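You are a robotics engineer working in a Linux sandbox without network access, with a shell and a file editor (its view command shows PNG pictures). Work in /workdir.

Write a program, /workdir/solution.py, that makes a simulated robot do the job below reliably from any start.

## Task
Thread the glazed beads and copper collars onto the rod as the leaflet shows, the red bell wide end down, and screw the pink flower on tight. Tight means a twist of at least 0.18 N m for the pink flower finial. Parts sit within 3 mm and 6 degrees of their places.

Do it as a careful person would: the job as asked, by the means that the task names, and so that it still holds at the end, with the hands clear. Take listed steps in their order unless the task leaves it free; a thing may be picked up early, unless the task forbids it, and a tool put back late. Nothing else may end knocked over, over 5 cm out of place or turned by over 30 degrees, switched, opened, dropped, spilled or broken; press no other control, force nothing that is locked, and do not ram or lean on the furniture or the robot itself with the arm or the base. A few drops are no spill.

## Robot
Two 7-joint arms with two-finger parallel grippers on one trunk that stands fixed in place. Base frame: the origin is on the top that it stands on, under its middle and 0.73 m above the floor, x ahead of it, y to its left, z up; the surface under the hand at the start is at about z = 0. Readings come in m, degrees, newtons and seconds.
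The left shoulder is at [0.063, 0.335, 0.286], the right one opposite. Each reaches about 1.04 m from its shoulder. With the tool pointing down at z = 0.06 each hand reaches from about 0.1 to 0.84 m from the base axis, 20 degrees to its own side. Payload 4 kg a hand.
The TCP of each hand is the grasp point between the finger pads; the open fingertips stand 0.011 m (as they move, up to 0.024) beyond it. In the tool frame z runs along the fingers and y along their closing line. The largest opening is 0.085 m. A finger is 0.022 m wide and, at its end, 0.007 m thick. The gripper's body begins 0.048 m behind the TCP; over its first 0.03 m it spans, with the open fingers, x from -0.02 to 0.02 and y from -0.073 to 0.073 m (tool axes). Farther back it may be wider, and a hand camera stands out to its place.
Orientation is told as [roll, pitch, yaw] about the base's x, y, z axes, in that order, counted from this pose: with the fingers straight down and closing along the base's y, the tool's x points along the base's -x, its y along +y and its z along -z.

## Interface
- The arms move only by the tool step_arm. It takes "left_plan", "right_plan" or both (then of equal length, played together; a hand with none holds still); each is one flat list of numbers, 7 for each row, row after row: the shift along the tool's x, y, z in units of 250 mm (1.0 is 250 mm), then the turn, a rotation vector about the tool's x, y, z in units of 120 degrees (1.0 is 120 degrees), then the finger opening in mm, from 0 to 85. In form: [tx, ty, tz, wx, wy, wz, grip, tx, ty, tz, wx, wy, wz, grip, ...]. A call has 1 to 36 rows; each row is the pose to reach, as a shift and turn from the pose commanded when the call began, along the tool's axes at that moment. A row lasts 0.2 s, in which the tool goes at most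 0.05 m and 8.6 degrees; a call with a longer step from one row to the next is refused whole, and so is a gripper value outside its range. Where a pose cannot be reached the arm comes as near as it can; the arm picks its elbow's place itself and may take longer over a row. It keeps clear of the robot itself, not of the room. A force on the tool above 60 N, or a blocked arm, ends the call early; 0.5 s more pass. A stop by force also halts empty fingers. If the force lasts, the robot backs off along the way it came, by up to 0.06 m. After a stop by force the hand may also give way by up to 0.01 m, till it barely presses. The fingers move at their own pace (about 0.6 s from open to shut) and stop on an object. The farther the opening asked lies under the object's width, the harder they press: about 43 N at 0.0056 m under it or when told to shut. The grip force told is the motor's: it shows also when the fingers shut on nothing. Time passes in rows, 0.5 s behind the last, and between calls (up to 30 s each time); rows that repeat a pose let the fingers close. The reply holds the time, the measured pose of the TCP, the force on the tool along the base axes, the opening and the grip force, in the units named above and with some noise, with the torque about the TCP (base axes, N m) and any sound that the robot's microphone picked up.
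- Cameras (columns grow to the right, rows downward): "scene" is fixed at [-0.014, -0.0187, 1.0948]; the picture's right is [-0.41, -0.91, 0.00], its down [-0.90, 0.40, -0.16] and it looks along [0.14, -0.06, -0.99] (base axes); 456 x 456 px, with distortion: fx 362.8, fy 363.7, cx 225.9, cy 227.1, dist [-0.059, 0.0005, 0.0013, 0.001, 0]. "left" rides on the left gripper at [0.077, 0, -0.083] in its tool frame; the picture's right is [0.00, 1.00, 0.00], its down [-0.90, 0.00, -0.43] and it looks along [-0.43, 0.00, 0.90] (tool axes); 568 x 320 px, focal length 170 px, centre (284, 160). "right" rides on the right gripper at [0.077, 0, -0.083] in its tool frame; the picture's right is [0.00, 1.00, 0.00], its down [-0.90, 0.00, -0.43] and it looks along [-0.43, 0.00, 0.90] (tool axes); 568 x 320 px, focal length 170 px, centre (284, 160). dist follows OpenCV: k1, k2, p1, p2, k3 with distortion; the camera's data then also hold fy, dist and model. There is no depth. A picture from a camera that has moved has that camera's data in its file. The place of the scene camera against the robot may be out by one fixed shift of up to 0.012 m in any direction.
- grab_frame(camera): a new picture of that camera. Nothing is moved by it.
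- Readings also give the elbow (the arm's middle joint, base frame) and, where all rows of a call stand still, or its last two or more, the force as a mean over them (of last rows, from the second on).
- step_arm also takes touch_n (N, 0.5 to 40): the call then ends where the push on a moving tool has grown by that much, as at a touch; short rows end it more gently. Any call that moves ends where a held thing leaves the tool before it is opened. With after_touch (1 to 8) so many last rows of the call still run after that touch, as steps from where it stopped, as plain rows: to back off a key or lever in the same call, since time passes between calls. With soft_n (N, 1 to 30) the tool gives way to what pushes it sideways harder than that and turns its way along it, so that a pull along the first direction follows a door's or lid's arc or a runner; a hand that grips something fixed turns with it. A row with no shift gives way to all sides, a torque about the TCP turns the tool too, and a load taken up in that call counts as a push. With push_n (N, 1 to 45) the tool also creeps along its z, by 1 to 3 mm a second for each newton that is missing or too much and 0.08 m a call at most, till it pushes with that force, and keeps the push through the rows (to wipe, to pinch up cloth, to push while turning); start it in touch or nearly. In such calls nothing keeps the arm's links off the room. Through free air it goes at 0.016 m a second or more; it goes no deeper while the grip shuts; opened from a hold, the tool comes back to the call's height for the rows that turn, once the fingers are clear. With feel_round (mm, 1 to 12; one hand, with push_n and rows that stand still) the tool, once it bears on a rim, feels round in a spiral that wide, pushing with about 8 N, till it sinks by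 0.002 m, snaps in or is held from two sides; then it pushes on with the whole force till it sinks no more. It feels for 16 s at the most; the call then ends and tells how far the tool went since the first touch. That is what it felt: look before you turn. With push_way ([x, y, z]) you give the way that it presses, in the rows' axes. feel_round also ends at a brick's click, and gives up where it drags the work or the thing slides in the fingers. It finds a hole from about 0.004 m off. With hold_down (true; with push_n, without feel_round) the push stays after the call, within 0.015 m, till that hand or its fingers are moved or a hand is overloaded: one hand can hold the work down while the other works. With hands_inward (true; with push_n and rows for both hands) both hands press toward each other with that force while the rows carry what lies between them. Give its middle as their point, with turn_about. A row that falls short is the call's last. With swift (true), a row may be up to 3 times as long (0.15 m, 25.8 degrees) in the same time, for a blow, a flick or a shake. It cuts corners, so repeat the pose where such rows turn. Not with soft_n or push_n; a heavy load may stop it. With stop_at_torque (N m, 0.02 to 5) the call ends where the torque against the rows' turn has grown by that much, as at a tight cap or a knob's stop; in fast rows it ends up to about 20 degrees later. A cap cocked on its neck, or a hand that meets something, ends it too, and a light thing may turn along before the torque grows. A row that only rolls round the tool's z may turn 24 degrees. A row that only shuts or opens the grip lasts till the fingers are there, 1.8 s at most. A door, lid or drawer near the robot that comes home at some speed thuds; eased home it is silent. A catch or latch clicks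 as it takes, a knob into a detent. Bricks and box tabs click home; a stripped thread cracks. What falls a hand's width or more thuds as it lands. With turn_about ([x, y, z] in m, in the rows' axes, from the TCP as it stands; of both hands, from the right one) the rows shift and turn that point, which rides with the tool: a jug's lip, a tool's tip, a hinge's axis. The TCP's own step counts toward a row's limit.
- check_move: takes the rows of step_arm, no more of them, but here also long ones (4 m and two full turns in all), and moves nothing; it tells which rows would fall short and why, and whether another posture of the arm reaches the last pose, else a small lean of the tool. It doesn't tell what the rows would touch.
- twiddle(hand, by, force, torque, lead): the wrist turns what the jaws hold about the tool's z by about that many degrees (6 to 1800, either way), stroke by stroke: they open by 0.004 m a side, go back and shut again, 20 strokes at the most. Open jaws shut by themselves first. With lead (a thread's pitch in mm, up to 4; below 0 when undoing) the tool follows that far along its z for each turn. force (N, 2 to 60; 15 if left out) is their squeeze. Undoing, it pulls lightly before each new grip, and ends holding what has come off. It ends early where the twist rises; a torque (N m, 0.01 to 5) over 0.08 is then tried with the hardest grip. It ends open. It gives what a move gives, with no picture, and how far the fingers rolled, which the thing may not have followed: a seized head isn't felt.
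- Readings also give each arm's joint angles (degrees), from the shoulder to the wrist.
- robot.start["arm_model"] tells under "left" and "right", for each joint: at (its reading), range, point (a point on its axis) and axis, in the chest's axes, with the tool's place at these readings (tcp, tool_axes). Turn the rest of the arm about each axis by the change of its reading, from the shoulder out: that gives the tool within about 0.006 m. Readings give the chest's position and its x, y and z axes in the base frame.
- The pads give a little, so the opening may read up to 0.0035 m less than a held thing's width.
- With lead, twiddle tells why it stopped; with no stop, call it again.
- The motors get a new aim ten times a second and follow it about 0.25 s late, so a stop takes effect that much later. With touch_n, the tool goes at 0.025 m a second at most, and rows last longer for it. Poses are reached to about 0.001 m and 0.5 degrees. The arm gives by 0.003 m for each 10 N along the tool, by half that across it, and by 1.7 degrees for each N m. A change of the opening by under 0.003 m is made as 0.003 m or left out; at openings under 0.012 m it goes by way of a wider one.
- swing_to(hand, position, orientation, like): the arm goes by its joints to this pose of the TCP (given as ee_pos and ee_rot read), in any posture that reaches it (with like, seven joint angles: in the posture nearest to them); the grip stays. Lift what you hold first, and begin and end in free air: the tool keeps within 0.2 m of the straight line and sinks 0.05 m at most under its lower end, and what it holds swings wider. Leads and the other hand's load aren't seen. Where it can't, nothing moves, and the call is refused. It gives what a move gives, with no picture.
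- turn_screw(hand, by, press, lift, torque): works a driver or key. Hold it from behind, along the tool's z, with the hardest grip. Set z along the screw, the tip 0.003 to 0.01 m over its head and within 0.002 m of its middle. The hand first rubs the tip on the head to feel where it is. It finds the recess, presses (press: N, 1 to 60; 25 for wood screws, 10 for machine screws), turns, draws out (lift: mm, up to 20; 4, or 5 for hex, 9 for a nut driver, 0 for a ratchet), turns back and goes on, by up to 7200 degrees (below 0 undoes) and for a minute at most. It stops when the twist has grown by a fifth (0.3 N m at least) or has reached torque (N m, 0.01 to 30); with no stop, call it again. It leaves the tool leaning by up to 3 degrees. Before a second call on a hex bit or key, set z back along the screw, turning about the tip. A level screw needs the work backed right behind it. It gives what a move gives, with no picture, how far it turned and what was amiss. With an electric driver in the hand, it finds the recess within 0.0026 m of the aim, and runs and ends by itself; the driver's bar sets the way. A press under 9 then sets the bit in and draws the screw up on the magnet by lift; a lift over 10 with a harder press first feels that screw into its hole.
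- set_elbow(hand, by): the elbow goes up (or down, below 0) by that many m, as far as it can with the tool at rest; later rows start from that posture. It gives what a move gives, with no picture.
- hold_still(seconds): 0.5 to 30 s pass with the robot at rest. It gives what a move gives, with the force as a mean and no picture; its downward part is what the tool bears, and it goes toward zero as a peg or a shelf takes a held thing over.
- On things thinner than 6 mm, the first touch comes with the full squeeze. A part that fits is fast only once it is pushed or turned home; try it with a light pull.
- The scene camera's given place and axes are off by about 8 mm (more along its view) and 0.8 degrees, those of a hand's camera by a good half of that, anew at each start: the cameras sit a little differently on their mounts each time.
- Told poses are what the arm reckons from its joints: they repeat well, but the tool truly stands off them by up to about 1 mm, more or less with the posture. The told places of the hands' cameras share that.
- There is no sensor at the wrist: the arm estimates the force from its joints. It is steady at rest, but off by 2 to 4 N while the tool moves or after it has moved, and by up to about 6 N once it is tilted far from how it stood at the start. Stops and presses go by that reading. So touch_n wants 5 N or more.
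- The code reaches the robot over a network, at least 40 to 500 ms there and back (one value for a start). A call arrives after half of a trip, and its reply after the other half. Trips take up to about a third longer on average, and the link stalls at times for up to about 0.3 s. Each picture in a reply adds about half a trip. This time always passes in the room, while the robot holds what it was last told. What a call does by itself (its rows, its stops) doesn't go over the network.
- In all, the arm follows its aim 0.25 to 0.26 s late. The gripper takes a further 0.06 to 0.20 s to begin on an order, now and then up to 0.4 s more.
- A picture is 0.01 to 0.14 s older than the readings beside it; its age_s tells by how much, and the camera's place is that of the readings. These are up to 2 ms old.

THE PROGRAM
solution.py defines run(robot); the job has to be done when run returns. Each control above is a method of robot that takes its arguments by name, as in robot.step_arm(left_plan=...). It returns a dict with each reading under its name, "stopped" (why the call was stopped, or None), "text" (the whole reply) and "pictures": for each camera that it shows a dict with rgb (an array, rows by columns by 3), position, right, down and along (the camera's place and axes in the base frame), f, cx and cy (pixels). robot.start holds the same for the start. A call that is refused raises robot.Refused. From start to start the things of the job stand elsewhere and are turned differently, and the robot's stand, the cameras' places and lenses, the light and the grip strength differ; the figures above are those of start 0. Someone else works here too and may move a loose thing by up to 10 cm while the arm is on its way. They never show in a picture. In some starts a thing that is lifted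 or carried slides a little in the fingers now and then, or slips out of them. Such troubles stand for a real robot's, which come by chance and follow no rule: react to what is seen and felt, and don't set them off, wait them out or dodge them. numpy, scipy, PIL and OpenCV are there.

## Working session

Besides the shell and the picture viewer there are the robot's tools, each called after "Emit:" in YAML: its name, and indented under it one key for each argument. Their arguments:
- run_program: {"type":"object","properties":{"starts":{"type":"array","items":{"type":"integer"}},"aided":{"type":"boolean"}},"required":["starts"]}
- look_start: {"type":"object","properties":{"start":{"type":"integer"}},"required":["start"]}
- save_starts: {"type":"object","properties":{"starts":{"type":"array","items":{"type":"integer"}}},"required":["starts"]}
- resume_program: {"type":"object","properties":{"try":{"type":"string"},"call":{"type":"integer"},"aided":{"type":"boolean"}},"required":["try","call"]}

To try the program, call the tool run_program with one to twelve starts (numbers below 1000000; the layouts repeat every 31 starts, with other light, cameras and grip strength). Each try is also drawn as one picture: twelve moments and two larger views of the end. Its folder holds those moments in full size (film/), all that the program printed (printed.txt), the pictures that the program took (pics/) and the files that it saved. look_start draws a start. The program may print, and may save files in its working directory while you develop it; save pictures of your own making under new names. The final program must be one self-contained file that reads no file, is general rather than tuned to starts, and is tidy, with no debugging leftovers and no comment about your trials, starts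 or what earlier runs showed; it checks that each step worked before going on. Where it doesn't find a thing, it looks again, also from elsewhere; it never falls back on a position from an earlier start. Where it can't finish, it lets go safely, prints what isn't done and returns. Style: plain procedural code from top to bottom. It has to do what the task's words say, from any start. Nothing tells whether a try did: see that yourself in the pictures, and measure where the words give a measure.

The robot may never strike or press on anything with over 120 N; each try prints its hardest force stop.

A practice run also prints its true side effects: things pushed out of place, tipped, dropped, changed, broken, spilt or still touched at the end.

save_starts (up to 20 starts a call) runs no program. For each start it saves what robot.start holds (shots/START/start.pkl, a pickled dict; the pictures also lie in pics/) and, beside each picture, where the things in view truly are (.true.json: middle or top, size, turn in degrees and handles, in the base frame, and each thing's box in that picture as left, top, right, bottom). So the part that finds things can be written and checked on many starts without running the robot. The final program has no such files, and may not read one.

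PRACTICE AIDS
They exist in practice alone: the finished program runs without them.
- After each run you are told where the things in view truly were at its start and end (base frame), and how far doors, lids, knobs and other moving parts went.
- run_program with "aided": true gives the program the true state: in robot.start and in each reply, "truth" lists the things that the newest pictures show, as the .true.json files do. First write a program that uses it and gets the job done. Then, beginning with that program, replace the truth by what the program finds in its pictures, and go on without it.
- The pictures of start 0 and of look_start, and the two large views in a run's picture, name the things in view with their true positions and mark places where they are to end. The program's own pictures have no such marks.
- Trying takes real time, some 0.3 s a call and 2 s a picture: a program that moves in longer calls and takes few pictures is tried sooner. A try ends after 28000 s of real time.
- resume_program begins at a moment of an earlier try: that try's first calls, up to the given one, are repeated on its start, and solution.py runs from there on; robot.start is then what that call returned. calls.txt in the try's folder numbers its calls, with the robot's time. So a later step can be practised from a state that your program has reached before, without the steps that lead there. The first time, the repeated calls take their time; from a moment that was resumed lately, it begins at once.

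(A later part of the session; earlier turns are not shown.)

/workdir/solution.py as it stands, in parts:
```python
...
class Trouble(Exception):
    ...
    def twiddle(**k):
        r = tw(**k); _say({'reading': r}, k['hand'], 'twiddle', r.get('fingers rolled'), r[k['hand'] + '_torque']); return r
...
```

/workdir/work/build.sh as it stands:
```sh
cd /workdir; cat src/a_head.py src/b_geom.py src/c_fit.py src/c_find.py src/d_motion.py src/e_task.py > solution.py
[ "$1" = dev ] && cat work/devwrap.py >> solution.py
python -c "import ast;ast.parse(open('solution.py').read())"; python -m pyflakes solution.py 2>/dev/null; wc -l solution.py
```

```bash
cd /workdir; grep -n twiddle runs/020_start84/calls.txt runs/016_start6/calls.txt runs/020_start83/calls.txt runs/020_start90/calls.txt runs/020_start89/calls.txt| cut -c1-100
cat > work/tw1.py <<'E'
import numpy as np
PLAN=[(0.33,1500),(0.33,40),(0.38,40),(0.38,40),(0.45,40),(0.45,40)]
def tr(robot,hand):
    T=robot.grab_frame(camera=hand)['truth']
    f=[o for o in T if 'pink' in o['name']]; b=[o for o in T if 'base' in o['name']]
    return (f and int(f[0]['yaw']), b and int(b[0]['yaw']), b and b[0]['centre'][:2], b and b[0]['tilt'])
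def measure(robot,hand):
    def go(a,g):
        r=robot.step_arm(**{hand+'_plan':[0,0,0,0,0,a/120,g]*3}); return r[hand+'_torque'][2]
    go(0,20);go(0,20)
    f=[go(1,20) for k in range(6)]; b=[go(-1,20) for k in range(9)]; go(3,20); go(0,70)
    return 'real %.2f (f %s b %s)'%((np.mean(f[3:])-np.mean(b[4:]))/2,np.round(f,2).tolist(),np.round(b,2).tolist())
def run(robot):
    s=robot.start
    hand=min(('left','right'),key=lambda h:s[h+'_ee_pos'][2])
    print(hand,tr(robot,hand))
    for i,(tq,by) in enumerate(PLAN):
        for k in range(3):
            r=robot.twiddle(hand=hand,by=by,force=20,torque=tq,lead=1.25)
            print(tq,by,r.get('fingers rolled'),r.get('strokes'),(r['stopped'] or '')[:60],r[hand+'_force'],tr(robot,hand))
            if r['stopped'] or by<100: break
        if i%2: print('  ',measure(robot,hand),tr(robot,hand))
E
cp work/tw1.py solution.py
```

```text
runs/020_start84/calls.txt:366:366 895.1 s twiddle
runs/020_start84/calls.txt:367:367 956.0 s twiddle
runs/020_start84/calls.txt:368:368 1021.9 s twiddle
runs/020_start84/calls.txt:369:369 1037.8 s twiddle
runs/016_start6/calls.txt:348:348 841.7 s twiddle
runs/016_start6/calls.txt:349:349 901.5 s twiddle
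runs/016_start6/calls.txt:350:350 961.1 s twiddle
runs/016_start6/calls.txt:351:351 983.9 s twiddle
runs/016_start6/calls.txt:352:352 996.3 s twiddle
runs/020_start83/calls.txt:325:325 666.5 s twiddle
runs/020_start83/calls.txt:326:326 727.4 s twiddle
runs/020_start83/calls.txt:327:327 799.5 s twiddle
runs/020_start83/calls.txt:328:328 811.3 s twiddle
runs/020_start90/calls.txt:310:310 708.6 s twiddle
runs/020_start90/calls.txt:311:311 768.5 s twiddle
runs/020_start90/calls.txt:312:312 839.7 s twiddle
runs/020_start90/calls.txt:313:313 848.7 s twiddle
runs/020_start90/calls.txt:314:314 870.5 s twiddle
runs/020_start90/calls.txt:315:315 882.4 s twiddle
runs/020_start89/calls.txt:306:306 649.3 s twiddle
runs/020_start89/calls.txt:307:307 710.0 s twiddle
runs/020_start89/calls.txt:308:308 768.0 s twiddle
runs/020_start89/calls.txt:309:309 779.8 s twiddle
runs/020_start89/calls.txt:310:310 791.6 s twiddle
```

Emit:
resume_program:
  try: "020_start84"
  call: 367
  aided: true

```text
start 84: the program ran to its end; ended at 1179 s after 73 calls; force stops 0; side effects: none; picture: runs/021_start84/film.png
truly, at the start (base frame, m): blue fluted bead middle [0.137, -0.013, 0.014], turned -165.0 degrees; copper collar middle [0.32, 0.067, 0.006], turned -100.0 degrees; yellow round bead middle [0.472, -0.194, 0.019], turned -135.0 degrees; green flat bead middle [0.216, -0.242, 0.008], turned -105.0 degrees; copper collar middle [0.145, -0.352, 0.006], turned 26.0 degrees; red bell bead middle [0.238, -0.337, 0.014], turned 5.0 degrees; white grooved bead middle [0.436, 0.082, 0.012], turned 105.0 degrees; copper collar middle [0.464, -0.062, 0.006], turned 45.0 degrees; purple barrel bead middle [0.346, -0.391, 0.013], turned -133.0 degrees; orange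 small bead middle [0.241, 0.167, 0.009], turned 47.0 degrees; pink flower finial middle [0.32, 0.247, 0.013], turned -21.0 degrees; totem base middle [0.31, -0.095, 0.128], turned -90.0 degrees; totem leaflet middle [0.601, 0.187, 0.133], turned -91.0 degrees; glaze jar middle [0.645, -0.31, 0.053], turned -90.0 degrees; glaze jar middle [0.645, -0.425, 0.053], turned -104.0 degrees; glaze jar middle [0.63, -0.195, 0.053], turned -76.0 degrees
truly, at the end (base frame, m): blue fluted bead middle [0.311, -0.094, 0.046], turned -133.0 degrees; yellow round bead middle [0.31, -0.095, 0.09], turned 96.0 degrees; green flat bead middle [0.31, -0.094, 0.117], turned 167.0 degrees; red bell bead middle [0.31, -0.094, 0.15], turned -2.0 degrees; white grooved bead middle [0.31, -0.093, 0.176], turned 90.0 degrees; purple barrel bead middle [0.31, -0.094, 0.211], turned -69.0 degrees; orange small bead middle [0.31, -0.094, 0.233], turned -1.0 degrees; pink flower finial middle [0.31, -0.094, 0.255], turned -151.0 degrees; totem base middle [0.31, -0.094, 0.128], turned -98.0 degrees; glaze jar middle [0.63, -0.195, 0.053], turned -76.0 degrees; totem leaflet middle [0.601, 0.187, 0.133], turned -91.0 degrees
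left (77, -90, [0.31, -0.095], 0)
0.33 1500 509.0 5 the twist at the wrist rose to the torque asked for [1.8, 1.1, 0.6] (-116, -91, [0.31, -0.094], 0)
0.33 40 16.0 2 the twist at the wrist rose to the torque asked for [2.0, 0.8, 1.6] (-142, -91, [0.31, -0.095], 0)
   real 0.17 (f [0.04, 0.29, 0.36, 0.53, 0.03, 0.17] b [-0.16, -0.42, -0.33, 0.0, -0.26, -0.06, -0.11, 0.03, -0.04]) (-141, -91, [0.31, -0.095], 0)
0.38 40 1.0 2 the twist at the wrist rose to the torque asked for [1.2, 0.2, 0.8] (-144, -91, [0.31, -0.095], 0)
0.38 40 1.0 2 the twist at the wrist rose to the torque asked for [0.9, 1.4, 2.1] (-146, -91, [0.31, -0.095], 0)
   real 0.43 (f [0.05, 0.22, 0.31, 0.51, 0.46, 0.47] b [-0.15, -0.44, -0.21, -0.18, -0.31, -0.36, -0.37, -0.27, -0.56]) (-144, -91, [0.31, -0.095], 0)
0.45 40 1.0 2 the twist at the wrist rose to the torque asked for [1.0, 2.4, 0.7] (-148, -93, [0.31, -0.094], 0)
0.45 40 1.0 2 the twist at the wrist rose to the torque asked for [1.6, 0.3, -0.6] (-152, -96, [0.31, -0.094], 0)
   real 0.38 (f [0.07, 0.15, 0.33, 0.6, 0.5, 0.54] b [0.14, -0.34, 0.11, -0.28, -0.24, -0.1, -0.18, -0.14, -0.42]) (-151, -98, [0.31, -0.094], 0)
```

Emit:
resume_program:
  try: "016_start6"
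  call: 349
  aided: true

```text
start 6: the program ran to its end; ended at 1108 s after 73 calls; force stops 0; side effects: none; picture: runs/022_start6/film.png
truly, at the start (base frame, m): blue fluted bead middle [0.161, -0.155, 0.014], turned -171.0 degrees; copper collar middle [0.353, -0.342, 0.006], turned -25.0 degrees; yellow round bead middle [0.482, -0.133, 0.019], turned -42.0 degrees; green flat bead middle [0.41, 0.132, 0.008], turned 11.0 degrees; copper collar middle [0.167, -0.222, 0.006], turned 128.0 degrees; red bell bead middle [0.442, -0.418, 0.014], turned 154.0 degrees; white grooved bead middle [0.146, 0.154, 0.012], turned -150.0 degrees; copper collar middle [0.462, -0.037, 0.006], turned -1.0 degrees; purple barrel bead middle [0.369, -0.275, 0.013], turned -36.0 degrees; orange small bead middle [0.294, 0.096, 0.009], turned 32.0 degrees; pink flower finial middle [0.337, 0.32, 0.013], turned 92.0 degrees; glaze jar middle [0.645, -0.425, 0.053], turned -104.0 degrees; totem leaflet middle [0.6, 0.23, 0.133], turned -94.0 degrees; glaze jar middle [0.645, -0.31, 0.053], turned -90.0 degrees; totem base middle [0.31, -0.095, 0.128], turned -90.0 degrees; glaze jar middle [0.63, -0.195, 0.053], turned -76.0 degrees
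truly, at the end (base frame, m): blue fluted bead middle [0.312, -0.092, 0.046], turned 168.0 degrees; yellow round bead middle [0.313, -0.092, 0.09], turned -43.0 degrees; green flat bead middle [0.312, -0.092, 0.117], turned -57.0 degrees; red bell bead middle [0.312, -0.092, 0.15], turned -166.0 degrees; white grooved bead middle [0.313, -0.092, 0.176], turned 18.0 degrees; purple barrel bead middle [0.312, -0.092, 0.211], turned -177.0 degrees; orange small bead middle [0.312, -0.092, 0.233], turned 7.0 degrees; pink flower finial middle [0.312, -0.092, 0.255], turned -56.0 degrees; totem base middle [0.312, -0.092, 0.128], turned -111.0 degrees; glaze jar middle [0.63, -0.195, 0.053], turned -76.0 degrees
left (-168, -90, [0.31, -0.095], 0)
0.33 1500 510.0 5 the twist at the wrist rose to the torque asked for [0.5, -1.3, -0.1] (13, -91, [0.31, -0.095], 0)
0.33 40 40.0 1  [0.3, -1.1, 1.1] (-27, -93, [0.31, -0.095], 0)
   real 0.10 (f [0.4, 0.13, 0.45, 0.23, 0.43, -0.01] b [-0.08, 0.11, -0.07, -0.1, -0.07, -0.04, 0.35, 0.1, -0.26]) (-34, -93, [0.31, -0.095], 0)
0.38 40 1.0 2 the twist at the wrist rose to the torque asked for [0.6, -0.4, 0.2] (-37, -94, [0.31, -0.095], 0)
0.38 40 1.0 2 the twist at the wrist rose to the torque asked for [0.9, -1.4, 1.0] (-42, -97, [0.31, -0.094], 0)
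   real 0.24 (f [0.41, 0.48, 0.51, 0.2, 0.34, 0.2] b [0.06, -0.21, -0.1, -0.36, -0.2, -0.21, -0.36, -0.01, -0.34]) (-41, -99, [0.31, -0.095], 0)
0.45 40 1.0 2 the twist at the wrist rose to the torque asked for [1.0, -1.3, 0.7] (-51, -104, [0.31, -0.093], 0)
0.45 40 1.0 2 the twist at the wrist rose to the torque asked for [1.0, -1.9, -0.6] (-57, -111, [0.311, -0.092], 0)
   real 0.29 (f [0.23, 0.11, 0.18, 0.25, 0.25, 0.54] b [0.05, -0.16, -0.13, -0.23, -0.4, -0.05, 0.01, -0.26, -0.45]) (-56, -111, [0.312, -0.092], 0)
```

Emit:
resume_program:
  try: "020_start81"
  call: 342
  aided: true

```text
start 81: the program ran to its end; ended at 986 s after 73 calls; force stops 0; side effects: none; picture: runs/023_start81/film.png
truly, at the start (base frame, m): blue fluted bead middle [0.367, -0.314, 0.014], turned 152.0 degrees; yellow round bead middle [0.278, 0.17, 0.019], turned -171.0 degrees; green flat bead middle [0.489, -0.081, 0.008], turned -77.0 degrees; copper collar middle [0.179, 0.007, 0.006], turned 172.0 degrees; red bell bead middle [-0.007, 0.156, 0.014], turned -117.0 degrees; white grooved bead middle [0.697, -0.268, 0.012], turned 15.0 degrees; copper collar middle [0.053, -0.117, 0.006], turned 73.0 degrees; purple barrel bead middle [0.094, 0.219, 0.013], turned 145.0 degrees; orange small bead middle [0.148, -0.215, 0.009], turned -35.0 degrees; pink flower finial middle [0.442, -0.259, 0.013], turned -26.0 degrees; totem leaflet middle [0.31, -0.518, 0.133], turned 138.0 degrees; totem base middle [0.279, -0.081, 0.128], turned 135.0 degrees
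truly, at the end (base frame, m): blue fluted bead middle [0.28, -0.083, 0.046], turned 119.0 degrees; yellow round bead middle [0.28, -0.083, 0.09], turned 154.0 degrees; green flat bead middle [0.281, -0.083, 0.117], turned -96.0 degrees; red bell bead middle [0.28, -0.083, 0.15], turned 28.0 degrees; white grooved bead middle [0.28, -0.082, 0.176], turned 35.0 degrees; purple barrel bead middle [0.28, -0.082, 0.211], turned -24.0 degrees; orange small bead middle [0.28, -0.083, 0.233], turned -85.0 degrees; pink flower finial middle [0.28, -0.082, 0.255], turned -143.0 degrees; totem base middle [0.28, -0.082, 0.128], turned 135.0 degrees; glaze jar middle [-0.018, -0.237, 0.053], turned 149.0 degrees
right (-123, 135, [0.279, -0.081], 0)
0.33 1500 664.0 6 the twist at the wrist rose to the torque asked for [-1.6, 3.2, -2.0] (-96, 135, [0.279, -0.081], 0)
0.33 40 1.0 2 the twist at the wrist rose to the torque asked for [0.1, 2.4, -1.6] (-100, 135, [0.279, -0.081], 0)
   real 0.19 (f [0.22, 0.2, 0.14, 0.16, 0.14, 0.25] b [-0.19, -0.27, -0.29, -0.3, -0.28, -0.11, -0.24, -0.14, -0.23]) (-100, 135, [0.279, -0.081], 0)
0.38 40 1.0 2 the twist at the wrist rose to the torque asked for [-1.3, 1.5, -0.2] (-110, 135, [0.279, -0.081], 0)
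0.38 40 11.0 2 the twist at the wrist rose to the torque asked for [-1.6, 0.6, -0.9] (-134, 135, [0.279, -0.081], 0)
   real 0.26 (f [0.21, 0.11, 0.18, 0.17, 0.34, 0.39] b [-0.45, -0.22, -0.36, -0.41, -0.2, -0.11, -0.47, -0.02, -0.31]) (-132, 135, [0.279, -0.082], 0)
0.45 40 1.0 2 the twist at the wrist rose to the torque asked for [-1.3, 3.0, 0.0] (-142, 135, [0.279, -0.082], 0)
0.45 40 1.0 2 the twist at the wrist rose to the torque asked for [-1.3, 2.6, 0.5] (-145, 135, [0.279, -0.082], 0)
   real 0.28 (f [0.31, 0.05, 0.49, 0.3, 0.1, 0.36] b [-0.43, -0.18, -0.53, -0.49, -0.26, -0.18, -0.3, -0.44, -0.37]) (-143, 135, [0.28, -0.082], 0)
```

```bash
cd /workdir; cat > work/tw2.py <<'E'
import numpy as np
def tr(robot,hand):
    T=robot.grab_frame(camera=hand)['truth']
    f=[o for o in T if 'pink' in o['name']]; b=[o for o in T if 'base' in o['name']]
    return (f and int(f[0]['yaw']), b and int(b[0]['yaw']))
def run(robot):
    s=robot.start
    hand=min(('left','right'),key=lambda h:s[h+'_ee_pos'][2])
    def go(a,g=20):
        n=max(1,int(np.ceil(abs(a)/8)))
        rows=[[0,0,0,0,0,a/120*(i+1)/n,g] for i in range(n)]
        r=robot.step_arm(**{hand+'_plan':sum(rows+rows[-1:],[])}); return r[hand+'_torque'][2]
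    def measure():
        a=tr(robot,hand); f=[];b=[]
        for k in range(14): f.append(go(5)); b.append(go(-5))
        return '%s real %.2f bias %.2f sd %.2f %s'%(a,(np.mean(f)-np.mean(b))/2,(np.mean(f)+np.mean(b))/2,np.std(f),tr(robot,hand))
    r=robot.twiddle(hand=hand,by=1500,force=20,torque=0.25,lead=1.25)
    print(hand,r.get('fingers rolled'),r['stopped'],tr(robot,hand))
    go(0);go(0);go(-70)
    for k in range(8):
        print(measure()); go(22)
E
cp work/tw2.py solution.py
```

```text
(no output)
```

Emit:
resume_program:
  try: "016_start6"
  call: 349
  aided: true

```text
start 6: the program ran to its end; ended at 1266 s after 253 calls; force stops 0; side effects: totem finial is still touched; picture: runs/024_start6/film.png
truly, at the start (base frame, m): blue fluted bead middle [0.161, -0.155, 0.014], turned -171.0 degrees; copper collar middle [0.353, -0.342, 0.006], turned -25.0 degrees; yellow round bead middle [0.482, -0.133, 0.019], turned -42.0 degrees; green flat bead middle [0.41, 0.132, 0.008], turned 11.0 degrees; copper collar middle [0.167, -0.222, 0.006], turned 128.0 degrees; red bell bead middle [0.442, -0.418, 0.014], turned 154.0 degrees; white grooved bead middle [0.146, 0.154, 0.012], turned -150.0 degrees; copper collar middle [0.462, -0.037, 0.006], turned -1.0 degrees; purple barrel bead middle [0.369, -0.275, 0.013], turned -36.0 degrees; orange small bead middle [0.294, 0.096, 0.009], turned 32.0 degrees; pink flower finial middle [0.337, 0.32, 0.013], turned 92.0 degrees; glaze jar middle [0.645, -0.425, 0.053], turned -104.0 degrees; totem leaflet middle [0.6, 0.23, 0.133], turned -94.0 degrees; glaze jar middle [0.645, -0.31, 0.053], turned -90.0 degrees; totem base middle [0.31, -0.095, 0.128], turned -90.0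 degrees; glaze jar middle [0.63, -0.195, 0.053], turned -76.0 degrees
truly, at the end (base frame, m): blue fluted bead middle [0.31, -0.094, 0.046], turned 126.0 degrees; yellow round bead middle [0.311, -0.095, 0.09], turned -85.0 degrees; green flat bead middle [0.31, -0.095, 0.117], turned -99.0 degrees; red bell bead middle [0.31, -0.094, 0.15], turned 152.0 degrees; white grooved bead middle [0.31, -0.095, 0.176], turned -24.0 degrees; purple barrel bead middle [0.31, -0.094, 0.211], turned 141.0 degrees; orange small bead middle [0.31, -0.094, 0.233], turned -35.0 degrees; pink flower finial middle [0.31, -0.094, 0.255], turned -81.0 degrees; totem base middle [0.31, -0.094, 0.128], turned -153.0 degrees; glaze jar middle [0.63, -0.195, 0.053], turned -76.0 degrees
left 495.0 the twist at the wrist rose to the torque asked for (34, -90)
(104, -90) real 0.05 bias 0.02 sd 0.06 (96, -90)
(74, -90) real 0.06 bias 0.07 sd 0.10 (74, -90)
(52, -90) real 0.11 bias 0.01 sd 0.08 (52, -90)
(30, -90) real 0.16 bias 0.02 sd 0.13 (29, -92)
(8, -92) real 0.20 bias 0.03 sd 0.12 (7, -96)
(-14, -98) real 0.24 bias 0.07 sd 0.11 (-15, -102)
(-37, -106) real 0.24 bias -0.02 sd 0.23 (-37, -116)
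(-59, -124) real 0.15 bias 0.03 sd 0.22 (-59, -147)
```

Emit:
resume_program:
  try: "020_start81"
  call: 342
  aided: true

```text
start 81: the program ran to its end; ended at 1087 s after 253 calls; force stops 0; side effects: totem finial is still touched; picture: runs/025_start81/film.png
truly, at the start (base frame, m): blue fluted bead middle [0.367, -0.314, 0.014], turned 152.0 degrees; yellow round bead middle [0.278, 0.17, 0.019], turned -171.0 degrees; green flat bead middle [0.489, -0.081, 0.008], turned -77.0 degrees; copper collar middle [0.179, 0.007, 0.006], turned 172.0 degrees; red bell bead middle [-0.007, 0.156, 0.014], turned -117.0 degrees; white grooved bead middle [0.697, -0.268, 0.012], turned 15.0 degrees; copper collar middle [0.053, -0.117, 0.006], turned 73.0 degrees; purple barrel bead middle [0.094, 0.219, 0.013], turned 145.0 degrees; orange small bead middle [0.148, -0.215, 0.009], turned -35.0 degrees; pink flower finial middle [0.442, -0.259, 0.013], turned -26.0 degrees; totem leaflet middle [0.31, -0.518, 0.133], turned 138.0 degrees; totem base middle [0.279, -0.081, 0.128], turned 135.0 degrees
truly, at the end (base frame, m): blue fluted bead middle [0.28, -0.082, 0.046], turned 91.0 degrees; yellow round bead middle [0.28, -0.082, 0.09], turned 125.0 degrees; green flat bead middle [0.281, -0.081, 0.117], turned -125.0 degrees; red bell bead middle [0.28, -0.082, 0.15], turned 0.0 degrees; white grooved bead middle [0.28, -0.081, 0.176], turned 6.0 degrees; purple barrel bead middle [0.28, -0.081, 0.211], turned -53.0 degrees; orange small bead middle [0.28, -0.082, 0.233], turned -114.0 degrees; pink flower finial middle [0.28, -0.081, 0.255], turned 179.0 degrees; totem base middle [0.28, -0.081, 0.128], turned 107.0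 degrees; glaze jar middle [-0.018, -0.237, 0.053], turned 149.0 degrees
right 664.0 the twist at the wrist rose to the torque asked for (-77, 135)
(-7, 135) real 0.05 bias -0.11 sd 0.04 (-7, 135)
(-28, 135) real 0.07 bias -0.07 sd 0.08 (-28, 135)
(-50, 135) real 0.12 bias -0.08 sd 0.07 (-51, 135)
(-72, 135) real 0.16 bias -0.09 sd 0.10 (-73, 135)
(-94, 135) real 0.16 bias -0.07 sd 0.13 (-95, 135)
(-116, 135) real 0.31 bias -0.06 sd 0.09 (-117, 135)
(-138, 135) real 0.33 bias -0.05 sd 0.17 (-139, 137)
(-159, 128) real 0.20 bias -0.12 sd 0.24 (-161, 119)
```

```bash
cd /workdir; cat > work/tw3.py <<'E'
import numpy as np
def tr(robot,hand):
    T=robot.grab_frame(camera=hand)['truth']
    f=[o for o in T if 'pink' in o['name']]; b=[o for o in T if 'base' in o['name']]
    return (int(f[0]['yaw']), int(b[0]['yaw']))
def run(robot):
    s=robot.start
    hand=min(('left','right'),key=lambda h:s[h+'_ee_pos'][2])
    rng=np.random.default_rng(1)
    seat=None
    for tq in (0.25,0.25,0.25,0.35,0.40,0.45,0.35,0.40,0.45,0.35,0.40,0.45,0.35,0.40):
        stops=0; out=[]; b0=tr(robot,hand)[1]
        for _ in range(6):
            r=robot.twiddle(hand=hand,by=60 if stops else 1500,force=20,torque=tq,lead=1.25)
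            why=r['stopped'] or ''; stops=stops+1 if 'twist' in why else 0
            f,b=tr(robot,hand)
            if seat is None: seat=f-b+47
            out.append('%d%s/%d'%((seat-f+b+150)%360-150,'T' if stops else 'H' if why else '',(b0-b+180)%360-180))
            if stops==(2 if tq>0.3 else 1): break
        print(tq,*out,end=' | ')
        r=robot.twiddle(hand=hand,by=-float(rng.uniform(200,300)),force=40,torque=1.0,lead=-1.25)
        f,b=tr(robot,hand); print('undone',(seat-f+b+270)%360-270,(r['stopped'] or '')[:30],r[hand+'_ee_pos'][2])
    print('seat',seat)
E
cp work/tw3.py solution.py
```

```text
(no output)
```

Emit:
resume_program:
  try: "016_start6"
  call: 349
  aided: true

```text
start 6: the program ran to its end; ended at 1878 s after 92 calls; force stops 0; side effects: none; picture: runs/026_start6/film.png
truly, at the start (base frame, m): blue fluted bead middle [0.161, -0.155, 0.014], turned -171.0 degrees; copper collar middle [0.353, -0.342, 0.006], turned -25.0 degrees; yellow round bead middle [0.482, -0.133, 0.019], turned -42.0 degrees; green flat bead middle [0.41, 0.132, 0.008], turned 11.0 degrees; copper collar middle [0.167, -0.222, 0.006], turned 128.0 degrees; red bell bead middle [0.442, -0.418, 0.014], turned 154.0 degrees; white grooved bead middle [0.146, 0.154, 0.012], turned -150.0 degrees; copper collar middle [0.462, -0.037, 0.006], turned -1.0 degrees; purple barrel bead middle [0.369, -0.275, 0.013], turned -36.0 degrees; orange small bead middle [0.294, 0.096, 0.009], turned 32.0 degrees; pink flower finial middle [0.337, 0.32, 0.013], turned 92.0 degrees; glaze jar middle [0.645, -0.425, 0.053], turned -104.0 degrees; totem leaflet middle [0.6, 0.23, 0.133], turned -94.0 degrees; glaze jar middle [0.645, -0.31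, 0.053], turned -90.0 degrees; totem base middle [0.31, -0.095, 0.128], turned -90.0 degrees; glaze jar middle [0.63, -0.195, 0.053], turned -76.0 degrees
truly, at the end (base frame, m): blue fluted bead middle [0.308, -0.092, 0.046], turned 165.0 degrees; yellow round bead middle [0.31, -0.092, 0.09], turned -47.0 degrees; green flat bead middle [0.309, -0.092, 0.117], turned -62.0 degrees; red bell bead middle [0.308, -0.092, 0.15], turned -171.0 degrees; white grooved bead middle [0.309, -0.093, 0.176], turned 13.0 degrees; purple barrel bead middle [0.309, -0.092, 0.212], turned 177.0 degrees; orange small bead middle [0.309, -0.092, 0.234], turned 1.0 degrees; pink flower finial middle [0.309, -0.092, 0.256], turned -111.0 degrees; totem base middle [0.309, -0.092, 0.128], turned -114.0 degrees; glaze jar middle [0.63, -0.195, 0.053], turned -76.0 degrees
0.25 47T/0 | undone -202  0.2663
0.25 30T/0 | undone -267  0.2671
0.25 53T/0 | undone -162  0.2675
0.35 55T/0 78T/0 | undone -213  0.2691
0.4 85T/0 88T/0 | undone -144  0.2692
0.45 112T/6 113T/9 | undone -128  0.2716
0.35 60T/0 98T/2 | undone -185  0.2721
0.4 82T/0 104T/2 | undone -135  0.2723
0.45 103T/2 122T/7 | undone -119  0.2744
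0.35 71T/0 80T/0 | undone -121  0.275
0.4 109T/0 113T/0 | undone -162  0.2757
0.45 73T/0 106T/1 | undone -147  0.2768
0.35 66T/0 124T/6 | undone -100  0.2772
0.4 83T/0 89T/0 | undone -189  0.2795
seat 174
```

```bash
cd /workdir; sh work/build.sh; grep -n -i "truth\|pickle\|open(\|debug\|start0\|LOG" solution.py; md5sum solution.py; cp solution.py work/final_v1.py
```

```text
1157 solution.py
600:                 if kind == "base" or in_the_open(job, view, one["at"])]
611:def in_the_open(job, view, place):
c8dfdf1b45d4b8e3c65cb29dcd82985e  solution.py
```

Emit:
run_program:
  starts: [108,110,113,123,93,94,95,96,97,98,99,100]
  aided: false

```text
start 108: the program ran to its end; ended at 832 s after 339 calls; force stops 0; side effects: none; picture: runs/027_start108/film.png
truly, at the start (base frame, m): blue fluted bead middle [0.577, 0.404, 0.014], turned -51.0 degrees; copper collar middle [0.452, 0.224, 0.006], turned 94.0 degrees; yellow round bead middle [0.379, -0.044, 0.019], turned 150.0 degrees; green flat bead middle [0.385, 0.291, 0.008], turned 33.0 degrees; copper collar middle [0.128, 0.114, 0.006], turned -144.0 degrees; red bell bead middle [0.107, -0.102, 0.014], turned -160.0 degrees; white grooved bead middle [0.48, 0.279, 0.012], turned 54.0 degrees; copper collar middle [0.056, 0.112, 0.006], turned 116.0 degrees; purple barrel bead middle [0.167, 0.01, 0.013], turned 32.0 degrees; orange small bead middle [0.497, 0.196, 0.009], turned 147.0 degrees; pink flower finial middle [0.421, 0.07, 0.013], turned -54.0 degrees; glaze jar middle [0.449, -0.159, 0.053], turned -121.0 degrees; totem base middle [0.293, 0.138, 0.128], turned -135.0 degrees; glaze jar middle [0.378, -0.251, 0.053], turned -135.0 degrees; totem leaflet middle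 [0.66, 0.091, 0.133], turned -134.0 degrees; glaze jar middle [0.297, -0.332, 0.053], turned -149.0 degrees
truly, at the end (base frame, m): blue fluted bead middle [0.294, 0.139, 0.046], turned -101.0 degrees; yellow round bead middle [0.294, 0.138, 0.09], turned 159.0 degrees; green flat bead middle [0.294, 0.137, 0.117], turned 3.0 degrees; red bell bead middle [0.293, 0.138, 0.15], turned -120.0 degrees; white grooved bead middle [0.293, 0.138, 0.176], turned 24.0 degrees; copper collar middle [0.294, 0.138, 0.193], turned -116.0 degrees; purple barrel bead middle [0.293, 0.139, 0.212], turned -124.0 degrees; orange small bead middle [0.293, 0.138, 0.233], turned 126.0 degrees; pink flower finial middle [0.293, 0.138, 0.255], turned 106.0 degrees
The totem is built and the flower is tight.

start 110: the program ran to its end; ended at 1460 s after 512 calls; force stops 0; side effects: none; picture: runs/027_start110/film.png
truly, at the start (base frame, m): blue fluted bead middle [0.225, 0.03, 0.014], turned 69.0 degrees; copper collar middle [0.151, -0.293, 0.006], turned 135.0 degrees; yellow round bead middle [0.165, -0.374, 0.019], turned -1.0 degrees; green flat bead middle [0.17, 0.139, 0.008], turned -82.0 degrees; copper collar middle [0.349, -0.452, 0.006], turned -44.0 degrees; red bell bead middle [0.296, -0.392, 0.014], turned 81.0 degrees; white grooved bead middle [0.302, -0.011, 0.012], turned 166.0 degrees; copper collar middle [0.045, -0.463, 0.006], turned 169.0 degrees; purple barrel bead middle [0.077, -0.124, 0.013], turned -83.0 degrees; orange small bead middle [0.283, -0.313, 0.009], turned 17.0 degrees; pink flower finial middle [0.308, 0.154, 0.013], turned 16.0 degrees; glaze jar middle [0.595, -0.475, 0.053], turned -104.0 degrees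; totem leaflet middle [0.547, 0.149, 0.133], turned -88.0 degrees; glaze jar middle [0.595, -0.36, 0.053], turned -90.0 degrees; glaze jar middle [0.58, -0.245, 0.053], turned -76.0 degrees; totem base middle [0.26, -0.145, 0.128], turned -90.0 degrees
truly, at the end (base frame, m): blue fluted bead middle [0.258, -0.145, 0.046], turned -118.0 degrees; yellow round bead middle [0.259, -0.145, 0.09], turned 14.0 degrees; green flat bead middle [0.26, -0.146, 0.117], turned -127.0 degrees; red bell bead middle [0.26, -0.146, 0.15], turned -68.0 degrees; white grooved bead middle [0.259, -0.144, 0.176], turned -34.0 degrees; purple barrel bead middle [0.26, -0.145, 0.211], turned -86.0 degrees; orange small bead middle [0.259, -0.145, 0.233], turned -146.0 degrees; pink flower finial middle [0.259, -0.145, 0.255], turned -111.0 degrees
step 1, blue: it sticks on the rod
step 6, red: it is not in the fingers
step 7, white: it is not in the fingers
The totem is built and the flower is tight.

start 113: the program ran to its end; ended at 967 s after 355 calls; force stops 0; side effects: none; picture: runs/027_start113/film.png
truly, at the start (base frame, m): blue fluted bead middle [0.189, 0.06, 0.014], turned 99.0 degrees; copper collar middle [0.269, -0.482, 0.006], turned 149.0 degrees; yellow round bead middle [0.319, -0.339, 0.019], turned -86.0 degrees; green flat bead middle [0.355, 0.17, 0.008], turned 48.0 degrees; copper collar middle [0.378, -0.427, 0.006], turned -75.0 degrees; red bell bead middle [0.45, -0.266, 0.014], turned -23.0 degrees; white grooved bead middle [0.445, 0.102, 0.012], turned 145.0 degrees; copper collar middle [0.443, -0.2, 0.006], turned -46.0 degrees; purple barrel bead middle [0.153, -0.318, 0.013], turned -68.0 degrees; orange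 small bead middle [0.262, -0.246, 0.009], turned 42.0 degrees; pink flower finial middle [0.282, 0.373, 0.013], turned -136.0 degrees; glaze jar middle [0.645, -0.425, 0.053], turned -104.0 degrees; glaze jar middle [0.645, -0.31, 0.053], turned -90.0 degrees; totem leaflet middle [0.601, 0.188, 0.133], turned -89.0 degrees; glaze jar middle [0.63, -0.195, 0.053], turned -76.0 degrees; totem base middle [0.31, -0.095, 0.128], turned -90.0 degrees
truly, at the end (base frame, m): blue fluted bead middle [0.307, -0.097, 0.046], turned 127.0 degrees; yellow round bead middle [0.308, -0.097, 0.09], turned 120.0 degrees; green flat bead middle [0.308, -0.096, 0.117], turned 20.0 degrees; red bell bead middle [0.308, -0.096, 0.15], turned -156.0 degrees; white grooved bead middle [0.309, -0.097, 0.176], turned 123.0 degrees; purple barrel bead middle [0.308, -0.097, 0.211], turned -71.0 degrees; orange small bead middle [0.309, -0.097, 0.233], turned -156.0 degrees; pink flower finial middle [0.308, -0.097, 0.255], turned -28.0 degrees
The totem is built and the flower is tight.

start 123: the program ran to its end; ended at 890 s after 330 calls; force stops 0; side effects: none; picture: runs/027_start123/film.png
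truly, at the start (base frame, m): blue fluted bead middle [0.351, 0.388, 0.014], turned 6.0 degrees; copper collar middle [0.2, -0.288, 0.006], turned 106.0 degrees; yellow round bead middle [0.421, -0.295, 0.019], turned -85.0 degrees; green flat bead middle [0.286, 0.058, 0.008], turned 47.0 degrees; copper collar middle [0.5, -0.376, 0.006], turned -16.0 degrees; red bell bead middle [0.324, -0.475, 0.014], turned 36.0 degrees; white grooved bead middle [0.112, -0.031, 0.012], turned -78.0 degrees; copper collar middle [0.525, -0.125, 0.006], turned 92.0 degrees; purple barrel bead middle [0.283, -0.267, 0.013], turned 127.0 degrees; pink flower finial middle [0.253, 0.245, 0.013], turned 138.0 degrees; totem leaflet middle [0.578, 0.236, 0.133], turned -83.0 degrees; totem base middle [0.31, -0.095, 0.128], turned -90.0 degrees; glaze jar middle [0.63, -0.195, 0.053], turned -76.0 degrees; glaze jar middle [0.645, -0.31, 0.053], turned -90.0 degrees; glaze jar middle [0.645, -0.425, 0.053], turned -104.0 degrees
truly, at the end (base frame, m): blue fluted bead middle [0.31, -0.096, 0.046], turned 146.0 degrees; yellow round bead middle [0.31, -0.096, 0.09], turned -105.0 degrees; green flat bead middle [0.31, -0.094, 0.117], turned 36.0 degrees; red bell bead middle [0.311, -0.095, 0.15], turned 116.0 degrees; white grooved bead middle [0.31, -0.096, 0.176], turned -58.0 degrees; purple barrel bead middle [0.31, -0.096, 0.212], turned -33.0 degrees; orange small bead middle [0.31, -0.095, 0.233], turned -149.0 degrees; pink flower finial middle [0.31, -0.095, 0.255], turned 31.0 degrees
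The totem is built and the flower is tight.

start 93: the program ran to its end; ended at 988 s after 366 calls; force stops 0; side effects: none; picture: runs/027_start93/film.png
truly, at the start (base frame, m): blue fluted bead middle [0.134, -0.063, 0.014], turned 145.0 degrees; copper collar middle [0.357, -0.592, 0.006], turned 58.0 degrees; yellow round bead middle [0.167, -0.316, 0.019], turned 52.0 degrees; green flat bead middle [0.378, 0.037, 0.008], turned -175.0 degrees; copper collar middle [0.135, -0.456, 0.006], turned -95.0 degrees; red bell bead middle [0.41, -0.355, 0.014], turned 19.0 degrees; white grooved bead middle [0.189, 0.235, 0.012], turned 23.0 degrees; copper collar middle [0.269, -0.368, 0.006], turned -124.0 degrees; purple barrel bead middle [0.305, -0.505, 0.013], turned -36.0 degrees; orange small bead middle [0.256, 0.062, 0.009], turned 12.0 degrees; pink flower finial middle [0.376, 0.163, 0.013], turned 114.0 degrees; totem base middle [0.31, -0.195, 0.128], turned -90.0 degrees; totem leaflet middle [0.588, 0.111, 0.133], turned -86.0 degrees; glaze jar middle [0.645, -0.525, 0.053], turned -104.0 degrees; glaze jar middle [0.645, -0.41, 0.053], turned -90.0 degrees; glaze jar middle [0.63, -0.295, 0.053], turned -76.0 degrees
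truly, at the end (base frame, m): blue fluted bead middle [0.311, -0.194, 0.046], turned -166.0 degrees; yellow round bead middle [0.312, -0.194, 0.09], turned -22.0 degrees; green flat bead middle [0.312, -0.193, 0.117], turned -24.0 degrees; red bell bead middle [0.313, -0.194, 0.15], turned 39.0 degrees; white grooved bead middle [0.312, -0.194, 0.176], turned -167.0 degrees; purple barrel bead middle [0.312, -0.194, 0.211], turned 29.0 degrees; orange small bead middle [0.313, -0.194, 0.233], turned -25.0 degrees; pink flower finial middle [0.312, -0.194, 0.255], turned -129.0 degrees
step 1, blue: it is not in the fingers
The totem is built and the flower is tight.

start 94: the program ran to its end; ended at 915 s after 350 calls; force stops 0; side effects: none; picture: runs/027_start94/film.png
truly, at the start (base frame, m): blue fluted bead middle [0.137, 0.111, 0.014], turned 89.0 degrees; copper collar middle [0.377, 0.04, 0.006], turned 105.0 degrees; yellow round bead middle [0.31, -0.287, 0.019], turned 5.0 degrees; green flat bead middle [0.287, 0.266, 0.008], turned 45.0 degrees; copper collar middle [0.31, -0.458, 0.006], turned 102.0 degrees; red bell bead middle [0.412, -0.341, 0.014], turned -102.0 degrees; white grooved bead middle [0.244, 0.117, 0.012], turned -96.0 degrees; copper collar middle [0.374, -0.278, 0.006], turned -65.0 degrees; purple barrel bead middle [0.529, -0.448, 0.013], turned -99.0 degrees; pink flower finial middle [0.426, 0.117, 0.013], turned -31.0 degrees; totem leaflet middle [0.587, 0.174, 0.133], turned -92.0 degrees; glaze jar middle [0.63, -0.245, 0.053], turned -76.0 degrees; glaze jar middle [0.645, -0.475, 0.053], turned -104.0 degrees; glaze jar middle [0.645, -0.36, 0.053], turned -90.0 degrees; totem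 base middle [0.31, -0.145, 0.128], turned -90.0 degrees
truly, at the end (base frame, m): blue fluted bead middle [0.31, -0.146, 0.046], turned -102.0 degrees; yellow round bead middle [0.31, -0.146, 0.09], turned -177.0 degrees; green flat bead middle [0.31, -0.145, 0.117], turned -117.0 degrees; red bell bead middle [0.31, -0.146, 0.15], turned -54.0 degrees; white grooved bead middle [0.31, -0.146, 0.175], turned -138.0 degrees; purple barrel bead middle [0.311, -0.146, 0.211], turned 178.0 degrees; orange small bead middle [0.31, -0.146, 0.233], turned -146.0 degrees; pink flower finial middle [0.31, -0.145, 0.255], turned 86.0 degrees
The totem is built and the flower is tight.

start 95: the program ran to its end; ended at 824 s after 341 calls; force stops 0; side effects: none; picture: runs/027_start95/film.png
truly, at the start (base frame, m): blue fluted bead middle [0.408, 0.031, 0.014], turned -2.0 degrees; copper collar middle [0.172, 0.206, 0.006], turned 9.0 degrees; yellow round bead middle [0.155, -0.141, 0.019], turned -158.0 degrees; green flat bead middle [0.474, 0.291, 0.008], turned -91.0 degrees; copper collar middle [0.059, 0.1, 0.006], turned -69.0 degrees; red bell bead middle [0.009, 0.195, 0.014], turned -8.0 degrees; white grooved bead middle [0.624, 0.327, 0.012], turned 79.0 degrees; copper collar middle [0.189, 0.259, 0.006], turned 169.0 degrees; purple barrel bead middle [0.192, 0.047, 0.013], turned -167.0 degrees; orange small bead middle [0.475, 0.412, 0.009], turned 133.0 degrees; pink flower finial middle [0.312, 0.334, 0.013], turned -76.0 degrees; glaze jar middle [0.449, -0.159, 0.053], turned -121.0 degrees; glaze jar middle [0.378, -0.251, 0.053], turned -135.0 degrees; totem base middle [0.293, 0.138, 0.128], turned -135.0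 degrees; glaze jar middle [0.297, -0.332, 0.053], turned -149.0 degrees; totem leaflet middle [0.708, 0.149, 0.133], turned -133.0 degrees
truly, at the end (base frame, m): blue fluted bead middle [0.293, 0.138, 0.046], turned 177.0 degrees; yellow round bead middle [0.293, 0.138, 0.09], turned -130.0 degrees; green flat bead middle [0.293, 0.138, 0.117], turned -148.0 degrees; red bell bead middle [0.294, 0.138, 0.15], turned -160.0 degrees; white grooved bead middle [0.294, 0.139, 0.176], turned 27.0 degrees; purple barrel bead middle [0.294, 0.139, 0.211], turned 2.0 degrees; orange small bead middle [0.294, 0.139, 0.233], turned 80.0 degrees; pink flower finial middle [0.293, 0.138, 0.255], turned 162.0 degrees
The totem is built and the flower is tight.

start 96: the program ran to its end; ended at 905 s after 366 calls; force stops 0; side effects: none; picture: runs/027_start96/film.png
truly, at the start (base frame, m): blue fluted bead middle [0.247, 0.327, 0.014], turned 31.0 degrees; copper collar middle [0.249, -0.323, 0.006], turned -109.0 degrees; yellow round bead middle [0.359, -0.262, 0.019], turned -58.0 degrees; green flat bead middle [0.289, 0.195, 0.008], turned -56.0 degrees; copper collar middle [0.449, -0.17, 0.006], turned -105.0 degrees; red bell bead middle [0.446, -0.257, 0.014], turned 141.0 degrees; white grooved bead middle [0.145, -0.159, 0.012], turned 28.0 degrees; copper collar middle [0.116, -0.091, 0.006], turned -44.0 degrees; purple barrel bead middle [0.157, -0.396, 0.013], turned 170.0 degrees; orange small bead middle [0.452, 0.218, 0.009], turned 138.0 degrees; pink flower finial middle [0.409, 0.324, 0.013], turned 136.0 degrees; glaze jar middle [0.645, -0.31, 0.053], turned -90.0 degrees; glaze jar middle [0.645, -0.425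, 0.053], turned -104.0 degrees; glaze jar middle [0.63, -0.195, 0.053], turned -76.0 degrees; totem leaflet middle [0.607, 0.174, 0.133], turned -89.0 degrees; totem base middle [0.31, -0.095, 0.128], turned -90.0 degrees
truly, at the end (base frame, m): blue fluted bead middle [0.31, -0.096, 0.046], turned -129.0 degrees; yellow round bead middle [0.31, -0.096, 0.09], turned -158.0 degrees; green flat bead middle [0.31, -0.096, 0.117], turned -107.0 degrees; red bell bead middle [0.309, -0.095, 0.15], turned 11.0 degrees; white grooved bead middle [0.309, -0.095, 0.176], turned -4.0 degrees; purple barrel bead middle [0.31, -0.095, 0.211], turned -22.0 degrees; orange small bead middle [0.31, -0.095, 0.233], turned 96.0 degrees; pink flower finial middle [0.31, -0.095, 0.255], turned -48.0 degrees
step 9, purple: the grip on it does not look right
The totem is built and the flower is tight.

start 97: the program ran to its end; ended at 869 s after 363 calls; force stops 0; side effects: none; picture: runs/027_start97/film.png
truly, at the start (base frame, m): blue fluted bead middle [0.567, 0.328, 0.014], turned 34.0 degrees; yellow round bead middle [0.169, 0.068, 0.019], turned -143.0 degrees; green flat bead middle [0.238, 0.329, 0.008], turned -4.0 degrees; copper collar middle [0.283, -0.046, 0.006], turned -127.0 degrees; red bell bead middle [0.337, -0.111, 0.014], turned -33.0 degrees; white grooved bead middle [0.536, 0.207, 0.012], turned -126.0 degrees; copper collar middle [0.059, 0.072, 0.006], turned -120.0 degrees; purple barrel bead middle [0.109, -0.226, 0.013], turned -138.0 degrees; orange small bead middle [0.353, 0.393, 0.009], turned 14.0 degrees; pink flower finial middle [0.481, 0.27, 0.013], turned -8.0 degrees; glaze jar middle [0.449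, -0.159, 0.053], turned -121.0 degrees; glaze jar middle [0.378, -0.251, 0.053], turned -135.0 degrees; glaze jar middle [0.297, -0.332, 0.053], turned -149.0 degrees; totem base middle [0.293, 0.138, 0.128], turned -135.0 degrees; totem leaflet middle [0.726, 0.165, 0.133], turned -141.0 degrees
truly, at the end (base frame, m): blue fluted bead middle [0.293, 0.138, 0.046], turned -16.0 degrees; yellow round bead middle [0.294, 0.138, 0.09], turned -118.0 degrees; green flat bead middle [0.293, 0.138, 0.117], turned 0.0 degrees; red bell bead middle [0.294, 0.138, 0.15], turned -3.0 degrees; white grooved bead middle [0.293, 0.138, 0.176], turned 174.0 degrees; copper collar middle [0.294, 0.137, 0.193], turned 9.0 degrees; purple barrel bead middle [0.293, 0.137, 0.211], turned -129.0 degrees; orange small bead middle [0.293, 0.138, 0.233], turned -30.0 degrees; pink flower finial middle [0.293, 0.138, 0.255], turned -125.0 degrees
step 5, collar: it is not in the fingers
The totem is built and the flower is tight.

start 98: the program ran to its end; ended at 761 s after 316 calls; force stops 0; side effects: none; picture: runs/027_start98/film.png
truly, at the start (base frame, m): blue fluted bead middle [0.251, 0.123, 0.014], turned -39.0 degrees; yellow round bead middle [0.5, -0.263, 0.019], turned 140.0 degrees; green flat bead middle [0.327, 0.028, 0.008], turned 18.0 degrees; copper collar middle [0.192, -0.326, 0.006], turned -154.0 degrees; red bell bead middle [0.379, -0.463, 0.014], turned 38.0 degrees; white grooved bead middle [0.44, -0.011, 0.012], turned 141.0 degrees; copper collar middle [0.277, -0.387, 0.006], turned 81.0 degrees; purple barrel bead middle [0.366, -0.57, 0.013], turned 64.0 degrees; orange small bead middle [0.522, -0.352,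 0.009], turned 22.0 degrees; pink flower finial middle [0.083, -0.079, 0.013], turned 137.0 degrees; glaze jar middle [0.645, -0.41, 0.053], turned -90.0 degrees; glaze jar middle [0.645, -0.525, 0.053], turned -104.0 degrees; totem leaflet middle [0.601, 0.139, 0.133], turned -91.0 degrees; glaze jar middle [0.63, -0.295, 0.053], turned -76.0 degrees; totem base middle [0.31, -0.195, 0.128], turned -90.0 degrees
truly, at the end (base frame, m): blue fluted bead middle [0.311, -0.193, 0.046], turned 84.0 degrees; yellow round bead middle [0.311, -0.193, 0.09], turned -48.0 degrees; green flat bead middle [0.31, -0.193, 0.117], turned 10.0 degrees; red bell bead middle [0.31, -0.193, 0.15], turned 90.0 degrees; white grooved bead middle [0.311, -0.193, 0.176], turned 102.0 degrees; purple barrel bead middle [0.311, -0.193, 0.211], turned 126.0 degrees; orange small bead middle [0.311, -0.193, 0.233], turned 13.0 degrees; pink flower finial middle [0.311, -0.193, 0.255], turned 122.0 degrees
The totem is built and the flower is tight.

start 99: the program ran to its end; ended at 900 s after 327 calls; force stops 0; side effects: none; picture: runs/027_start99/film.png
truly, at the start (base frame, m): blue fluted bead middle [0.161, -0.155, 0.014], turned -171.0 degrees; copper collar middle [0.353, -0.342, 0.006], turned -25.0 degrees; yellow round bead middle [0.482, -0.133, 0.019], turned -42.0 degrees; green flat bead middle [0.41, 0.132, 0.008], turned 11.0 degrees; copper collar middle [0.167, -0.222, 0.006], turned 128.0 degrees; red bell bead middle [0.442, -0.418, 0.014], turned 154.0 degrees; white grooved bead middle [0.146, 0.154, 0.012], turned -150.0 degrees; copper collar middle [0.462, -0.037, 0.006], turned -1.0 degrees; purple barrel bead middle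 [0.369, -0.275, 0.013], turned -36.0 degrees; orange small bead middle [0.294, 0.096, 0.009], turned 32.0 degrees; pink flower finial middle [0.337, 0.32, 0.013], turned 92.0 degrees; totem leaflet middle [0.6, 0.23, 0.133], turned -94.0 degrees; totem base middle [0.31, -0.095, 0.128], turned -90.0 degrees; glaze jar middle [0.645, -0.31, 0.053], turned -90.0 degrees; glaze jar middle [0.63, -0.195, 0.053], turned -76.0 degrees; glaze jar middle [0.645, -0.425, 0.053], turned -104.0 degrees
truly, at the end (base frame, m): blue fluted bead middle [0.31, -0.096, 0.046], turned -171.0 degrees; yellow round bead middle [0.311, -0.095, 0.09], turned -23.0 degrees; green flat bead middle [0.31, -0.095, 0.117], turned -9.0 degrees; red bell bead middle [0.311, -0.095, 0.15], turned -146.0 degrees; white grooved bead middle [0.311, -0.095, 0.176], turned 38.0 degrees; purple barrel bead middle [0.31, -0.095, 0.211], turned -157.0 degrees; orange small bead middle [0.311, -0.095, 0.233], turned 22.0 degrees; pink flower finial middle [0.31, -0.095, 0.255], turned -17.0 degrees
The totem is built and the flower is tight.

start 100: the program ran to its end; ended at 979 s after 391 calls; force stops 0; side effects: none; picture: runs/027_start100/film.png
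truly, at the start (base frame, m): blue fluted bead middle [0.442, 0.475, 0.014], turned -104.0 degrees; copper collar middle [0.206, 0.236, 0.006], turned -84.0 degrees; yellow round bead middle [0.143, -0.017, 0.019], turned -172.0 degrees; green flat bead middle [0.537, 0.284, 0.008], turned -50.0 degrees; copper collar middle [0.128, -0.152, 0.006], turned -109.0 degrees; red bell bead middle [0.046, 0.137, 0.014], turned -29.0 degrees; white grooved bead middle [0.396, 0.058, 0.012], turned -142.0 degrees; copper collar middle [0.169, 0.07, 0.006], turned -120.0 degrees; purple barrel bead middle [0.366, -0.03, 0.013], turned 177.0 degrees; orange small bead middle [0.349, 0.417, 0.009], turned 124.0 degrees; pink flower finial middle [0.397, 0.26, 0.013], turned -138.0 degrees; glaze jar middle [0.449, -0.159, 0.053], turned -121.0 degrees; glaze jar middle [0.378, -0.251, 0.053], turned -135.0 degrees; totem base middle [0.293, 0.138, 0.128], turned -135.0 degrees; glaze jar middle [0.297, -0.332, 0.053], turned -149.0 degrees
truly, at the end (base frame, m): blue fluted bead middle [0.292, 0.138, 0.046], turned -148.0 degrees; yellow round bead middle [0.294, 0.138, 0.09], turned -141.0 degrees; green flat bead middle [0.293, 0.138, 0.117], turned -94.0 degrees; red bell bead middle [0.294, 0.138, 0.15], turned 166.0 degrees; white grooved bead middle [0.293, 0.138, 0.176], turned 32.0 degrees; purple barrel bead middle [0.294, 0.138, 0.211], turned -178.0 degrees; orange small bead middle [0.292, 0.138, 0.233], turned 59.0 degrees; pink flower finial middle [0.293, 0.138, 0.255], turned 93.0 degrees
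step 1, blue: it is not in the fingers
step 7, white: it is not in the fingers
The totem is built and the flower is tight.
```

```bash
cd /workdir; ls runs/027_start110 runs/027_start110/film; sed -n 1,110p runs/027_start110/calls.txt | awk '{printf "%s:%s:%s ", $1,$2,$4}'
```

```text
runs/027_start110:
calls.txt
film
film.png
pics
printed.txt
solution.py

runs/027_start110/film:
00_0s.png
01_62s.png
02_126s.png
03_176s.png
04_232s.png
05_331s.png
06_416s.png
07_578s.png
08_714s.png
09_992s.png
10_1159s.png
11_1460s.png
1:0.9:step_arm 2:9.1:swing_to 3:10.4:step_arm 4:24.9:swing_to 5:25.3:grab_frame 6:36.3:swing_to 7:36.7:grab_frame 8:43.3:swing_to 9:43.7:grab_frame 10:47.8:swing_to 11:48.2:grab_frame 12:52.0:swing_to 13:52.4:grab_frame 14:53.9:step_arm 15:62.2:swing_to 16:62.6:grab_frame 17:73.6:swing_to 18:74.0:grab_frame 19:80.6:swing_to 20:81.0:grab_frame 21:85.1:swing_to 22:85.5:grab_frame 23:89.3:swing_to 24:89.7:grab_frame 25:126.4:swing_to 26:126.8:check_move 27:129.1:step_arm 28:129.5:grab_frame 29:133.5:step_arm 30:134.6:step_arm 31:135.7:step_arm 32:136.8:step_arm 33:138.3:step_arm 34:138.7:grab_frame 35:142.2:step_arm 36:148.5:swing_to 37:148.9:check_move 38:150.4:step_arm 39:150.8:grab_frame 40:152.7:step_arm 41:153.1:grab_frame 42:154.6:step_arm 43:155.0:grab_frame 44:157.4:step_arm 45:158.8:step_arm 46:160.3:step_arm 47:160.7:grab_frame 48:162.1:step_arm 49:163.6:step_arm 50:164.0:grab_frame 51:165.3:step_arm 52:166.8:step_arm 53:167.2:grab_frame 54:168.5:step_arm 55:170.0:step_arm 56:170.4:grab_frame 57:171.7:step_arm 58:173.2:step_arm 59:173.6:grab_frame 60:174.9:step_arm 61:176.4:step_arm 62:179.3:hold_still 63:183.5:swing_to 64:184.8:step_arm 65:193.2:swing_to 66:193.5:grab_frame 67:204.6:swing_to 68:205.0:grab_frame 69:211.5:swing_to 70:211.9:grab_frame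 71:216.0:swing_to 72:216.4:grab_frame 73:220.2:swing_to 74:220.6:grab_frame 75:231.8:step_arm 76:240.5:swing_to 77:240.9:grab_frame 78:245.0:swing_to 79:245.4:grab_frame 80:252.1:swing_to 81:252.5:grab_frame 82:260.5:swing_to 83:260.9:grab_frame 84:265.7:swing_to 85:266.1:grab_frame 86:275.1:swing_to 87:298.3:swing_to 88:298.7:check_move 89:301.8:step_arm 90:304.8:step_arm 91:306.3:step_arm 92:308.0:step_arm 93:310.5:step_arm 94:311.6:swing_to 95:312.0:check_move 96:314.5:step_arm 97:314.9:grab_frame 98:318.8:step_arm 99:319.9:step_arm 100:321.6:step_arm 101:322.0:grab_frame 102:325.5:step_arm 103:328.6:swing_to 104:328.9:check_move 105:330.7:step_arm 106:331.1:grab_frame 107:333.1:step_arm 108:333.6:grab_frame 109:335.1:step_arm 110:335.4:grab_frame 
```

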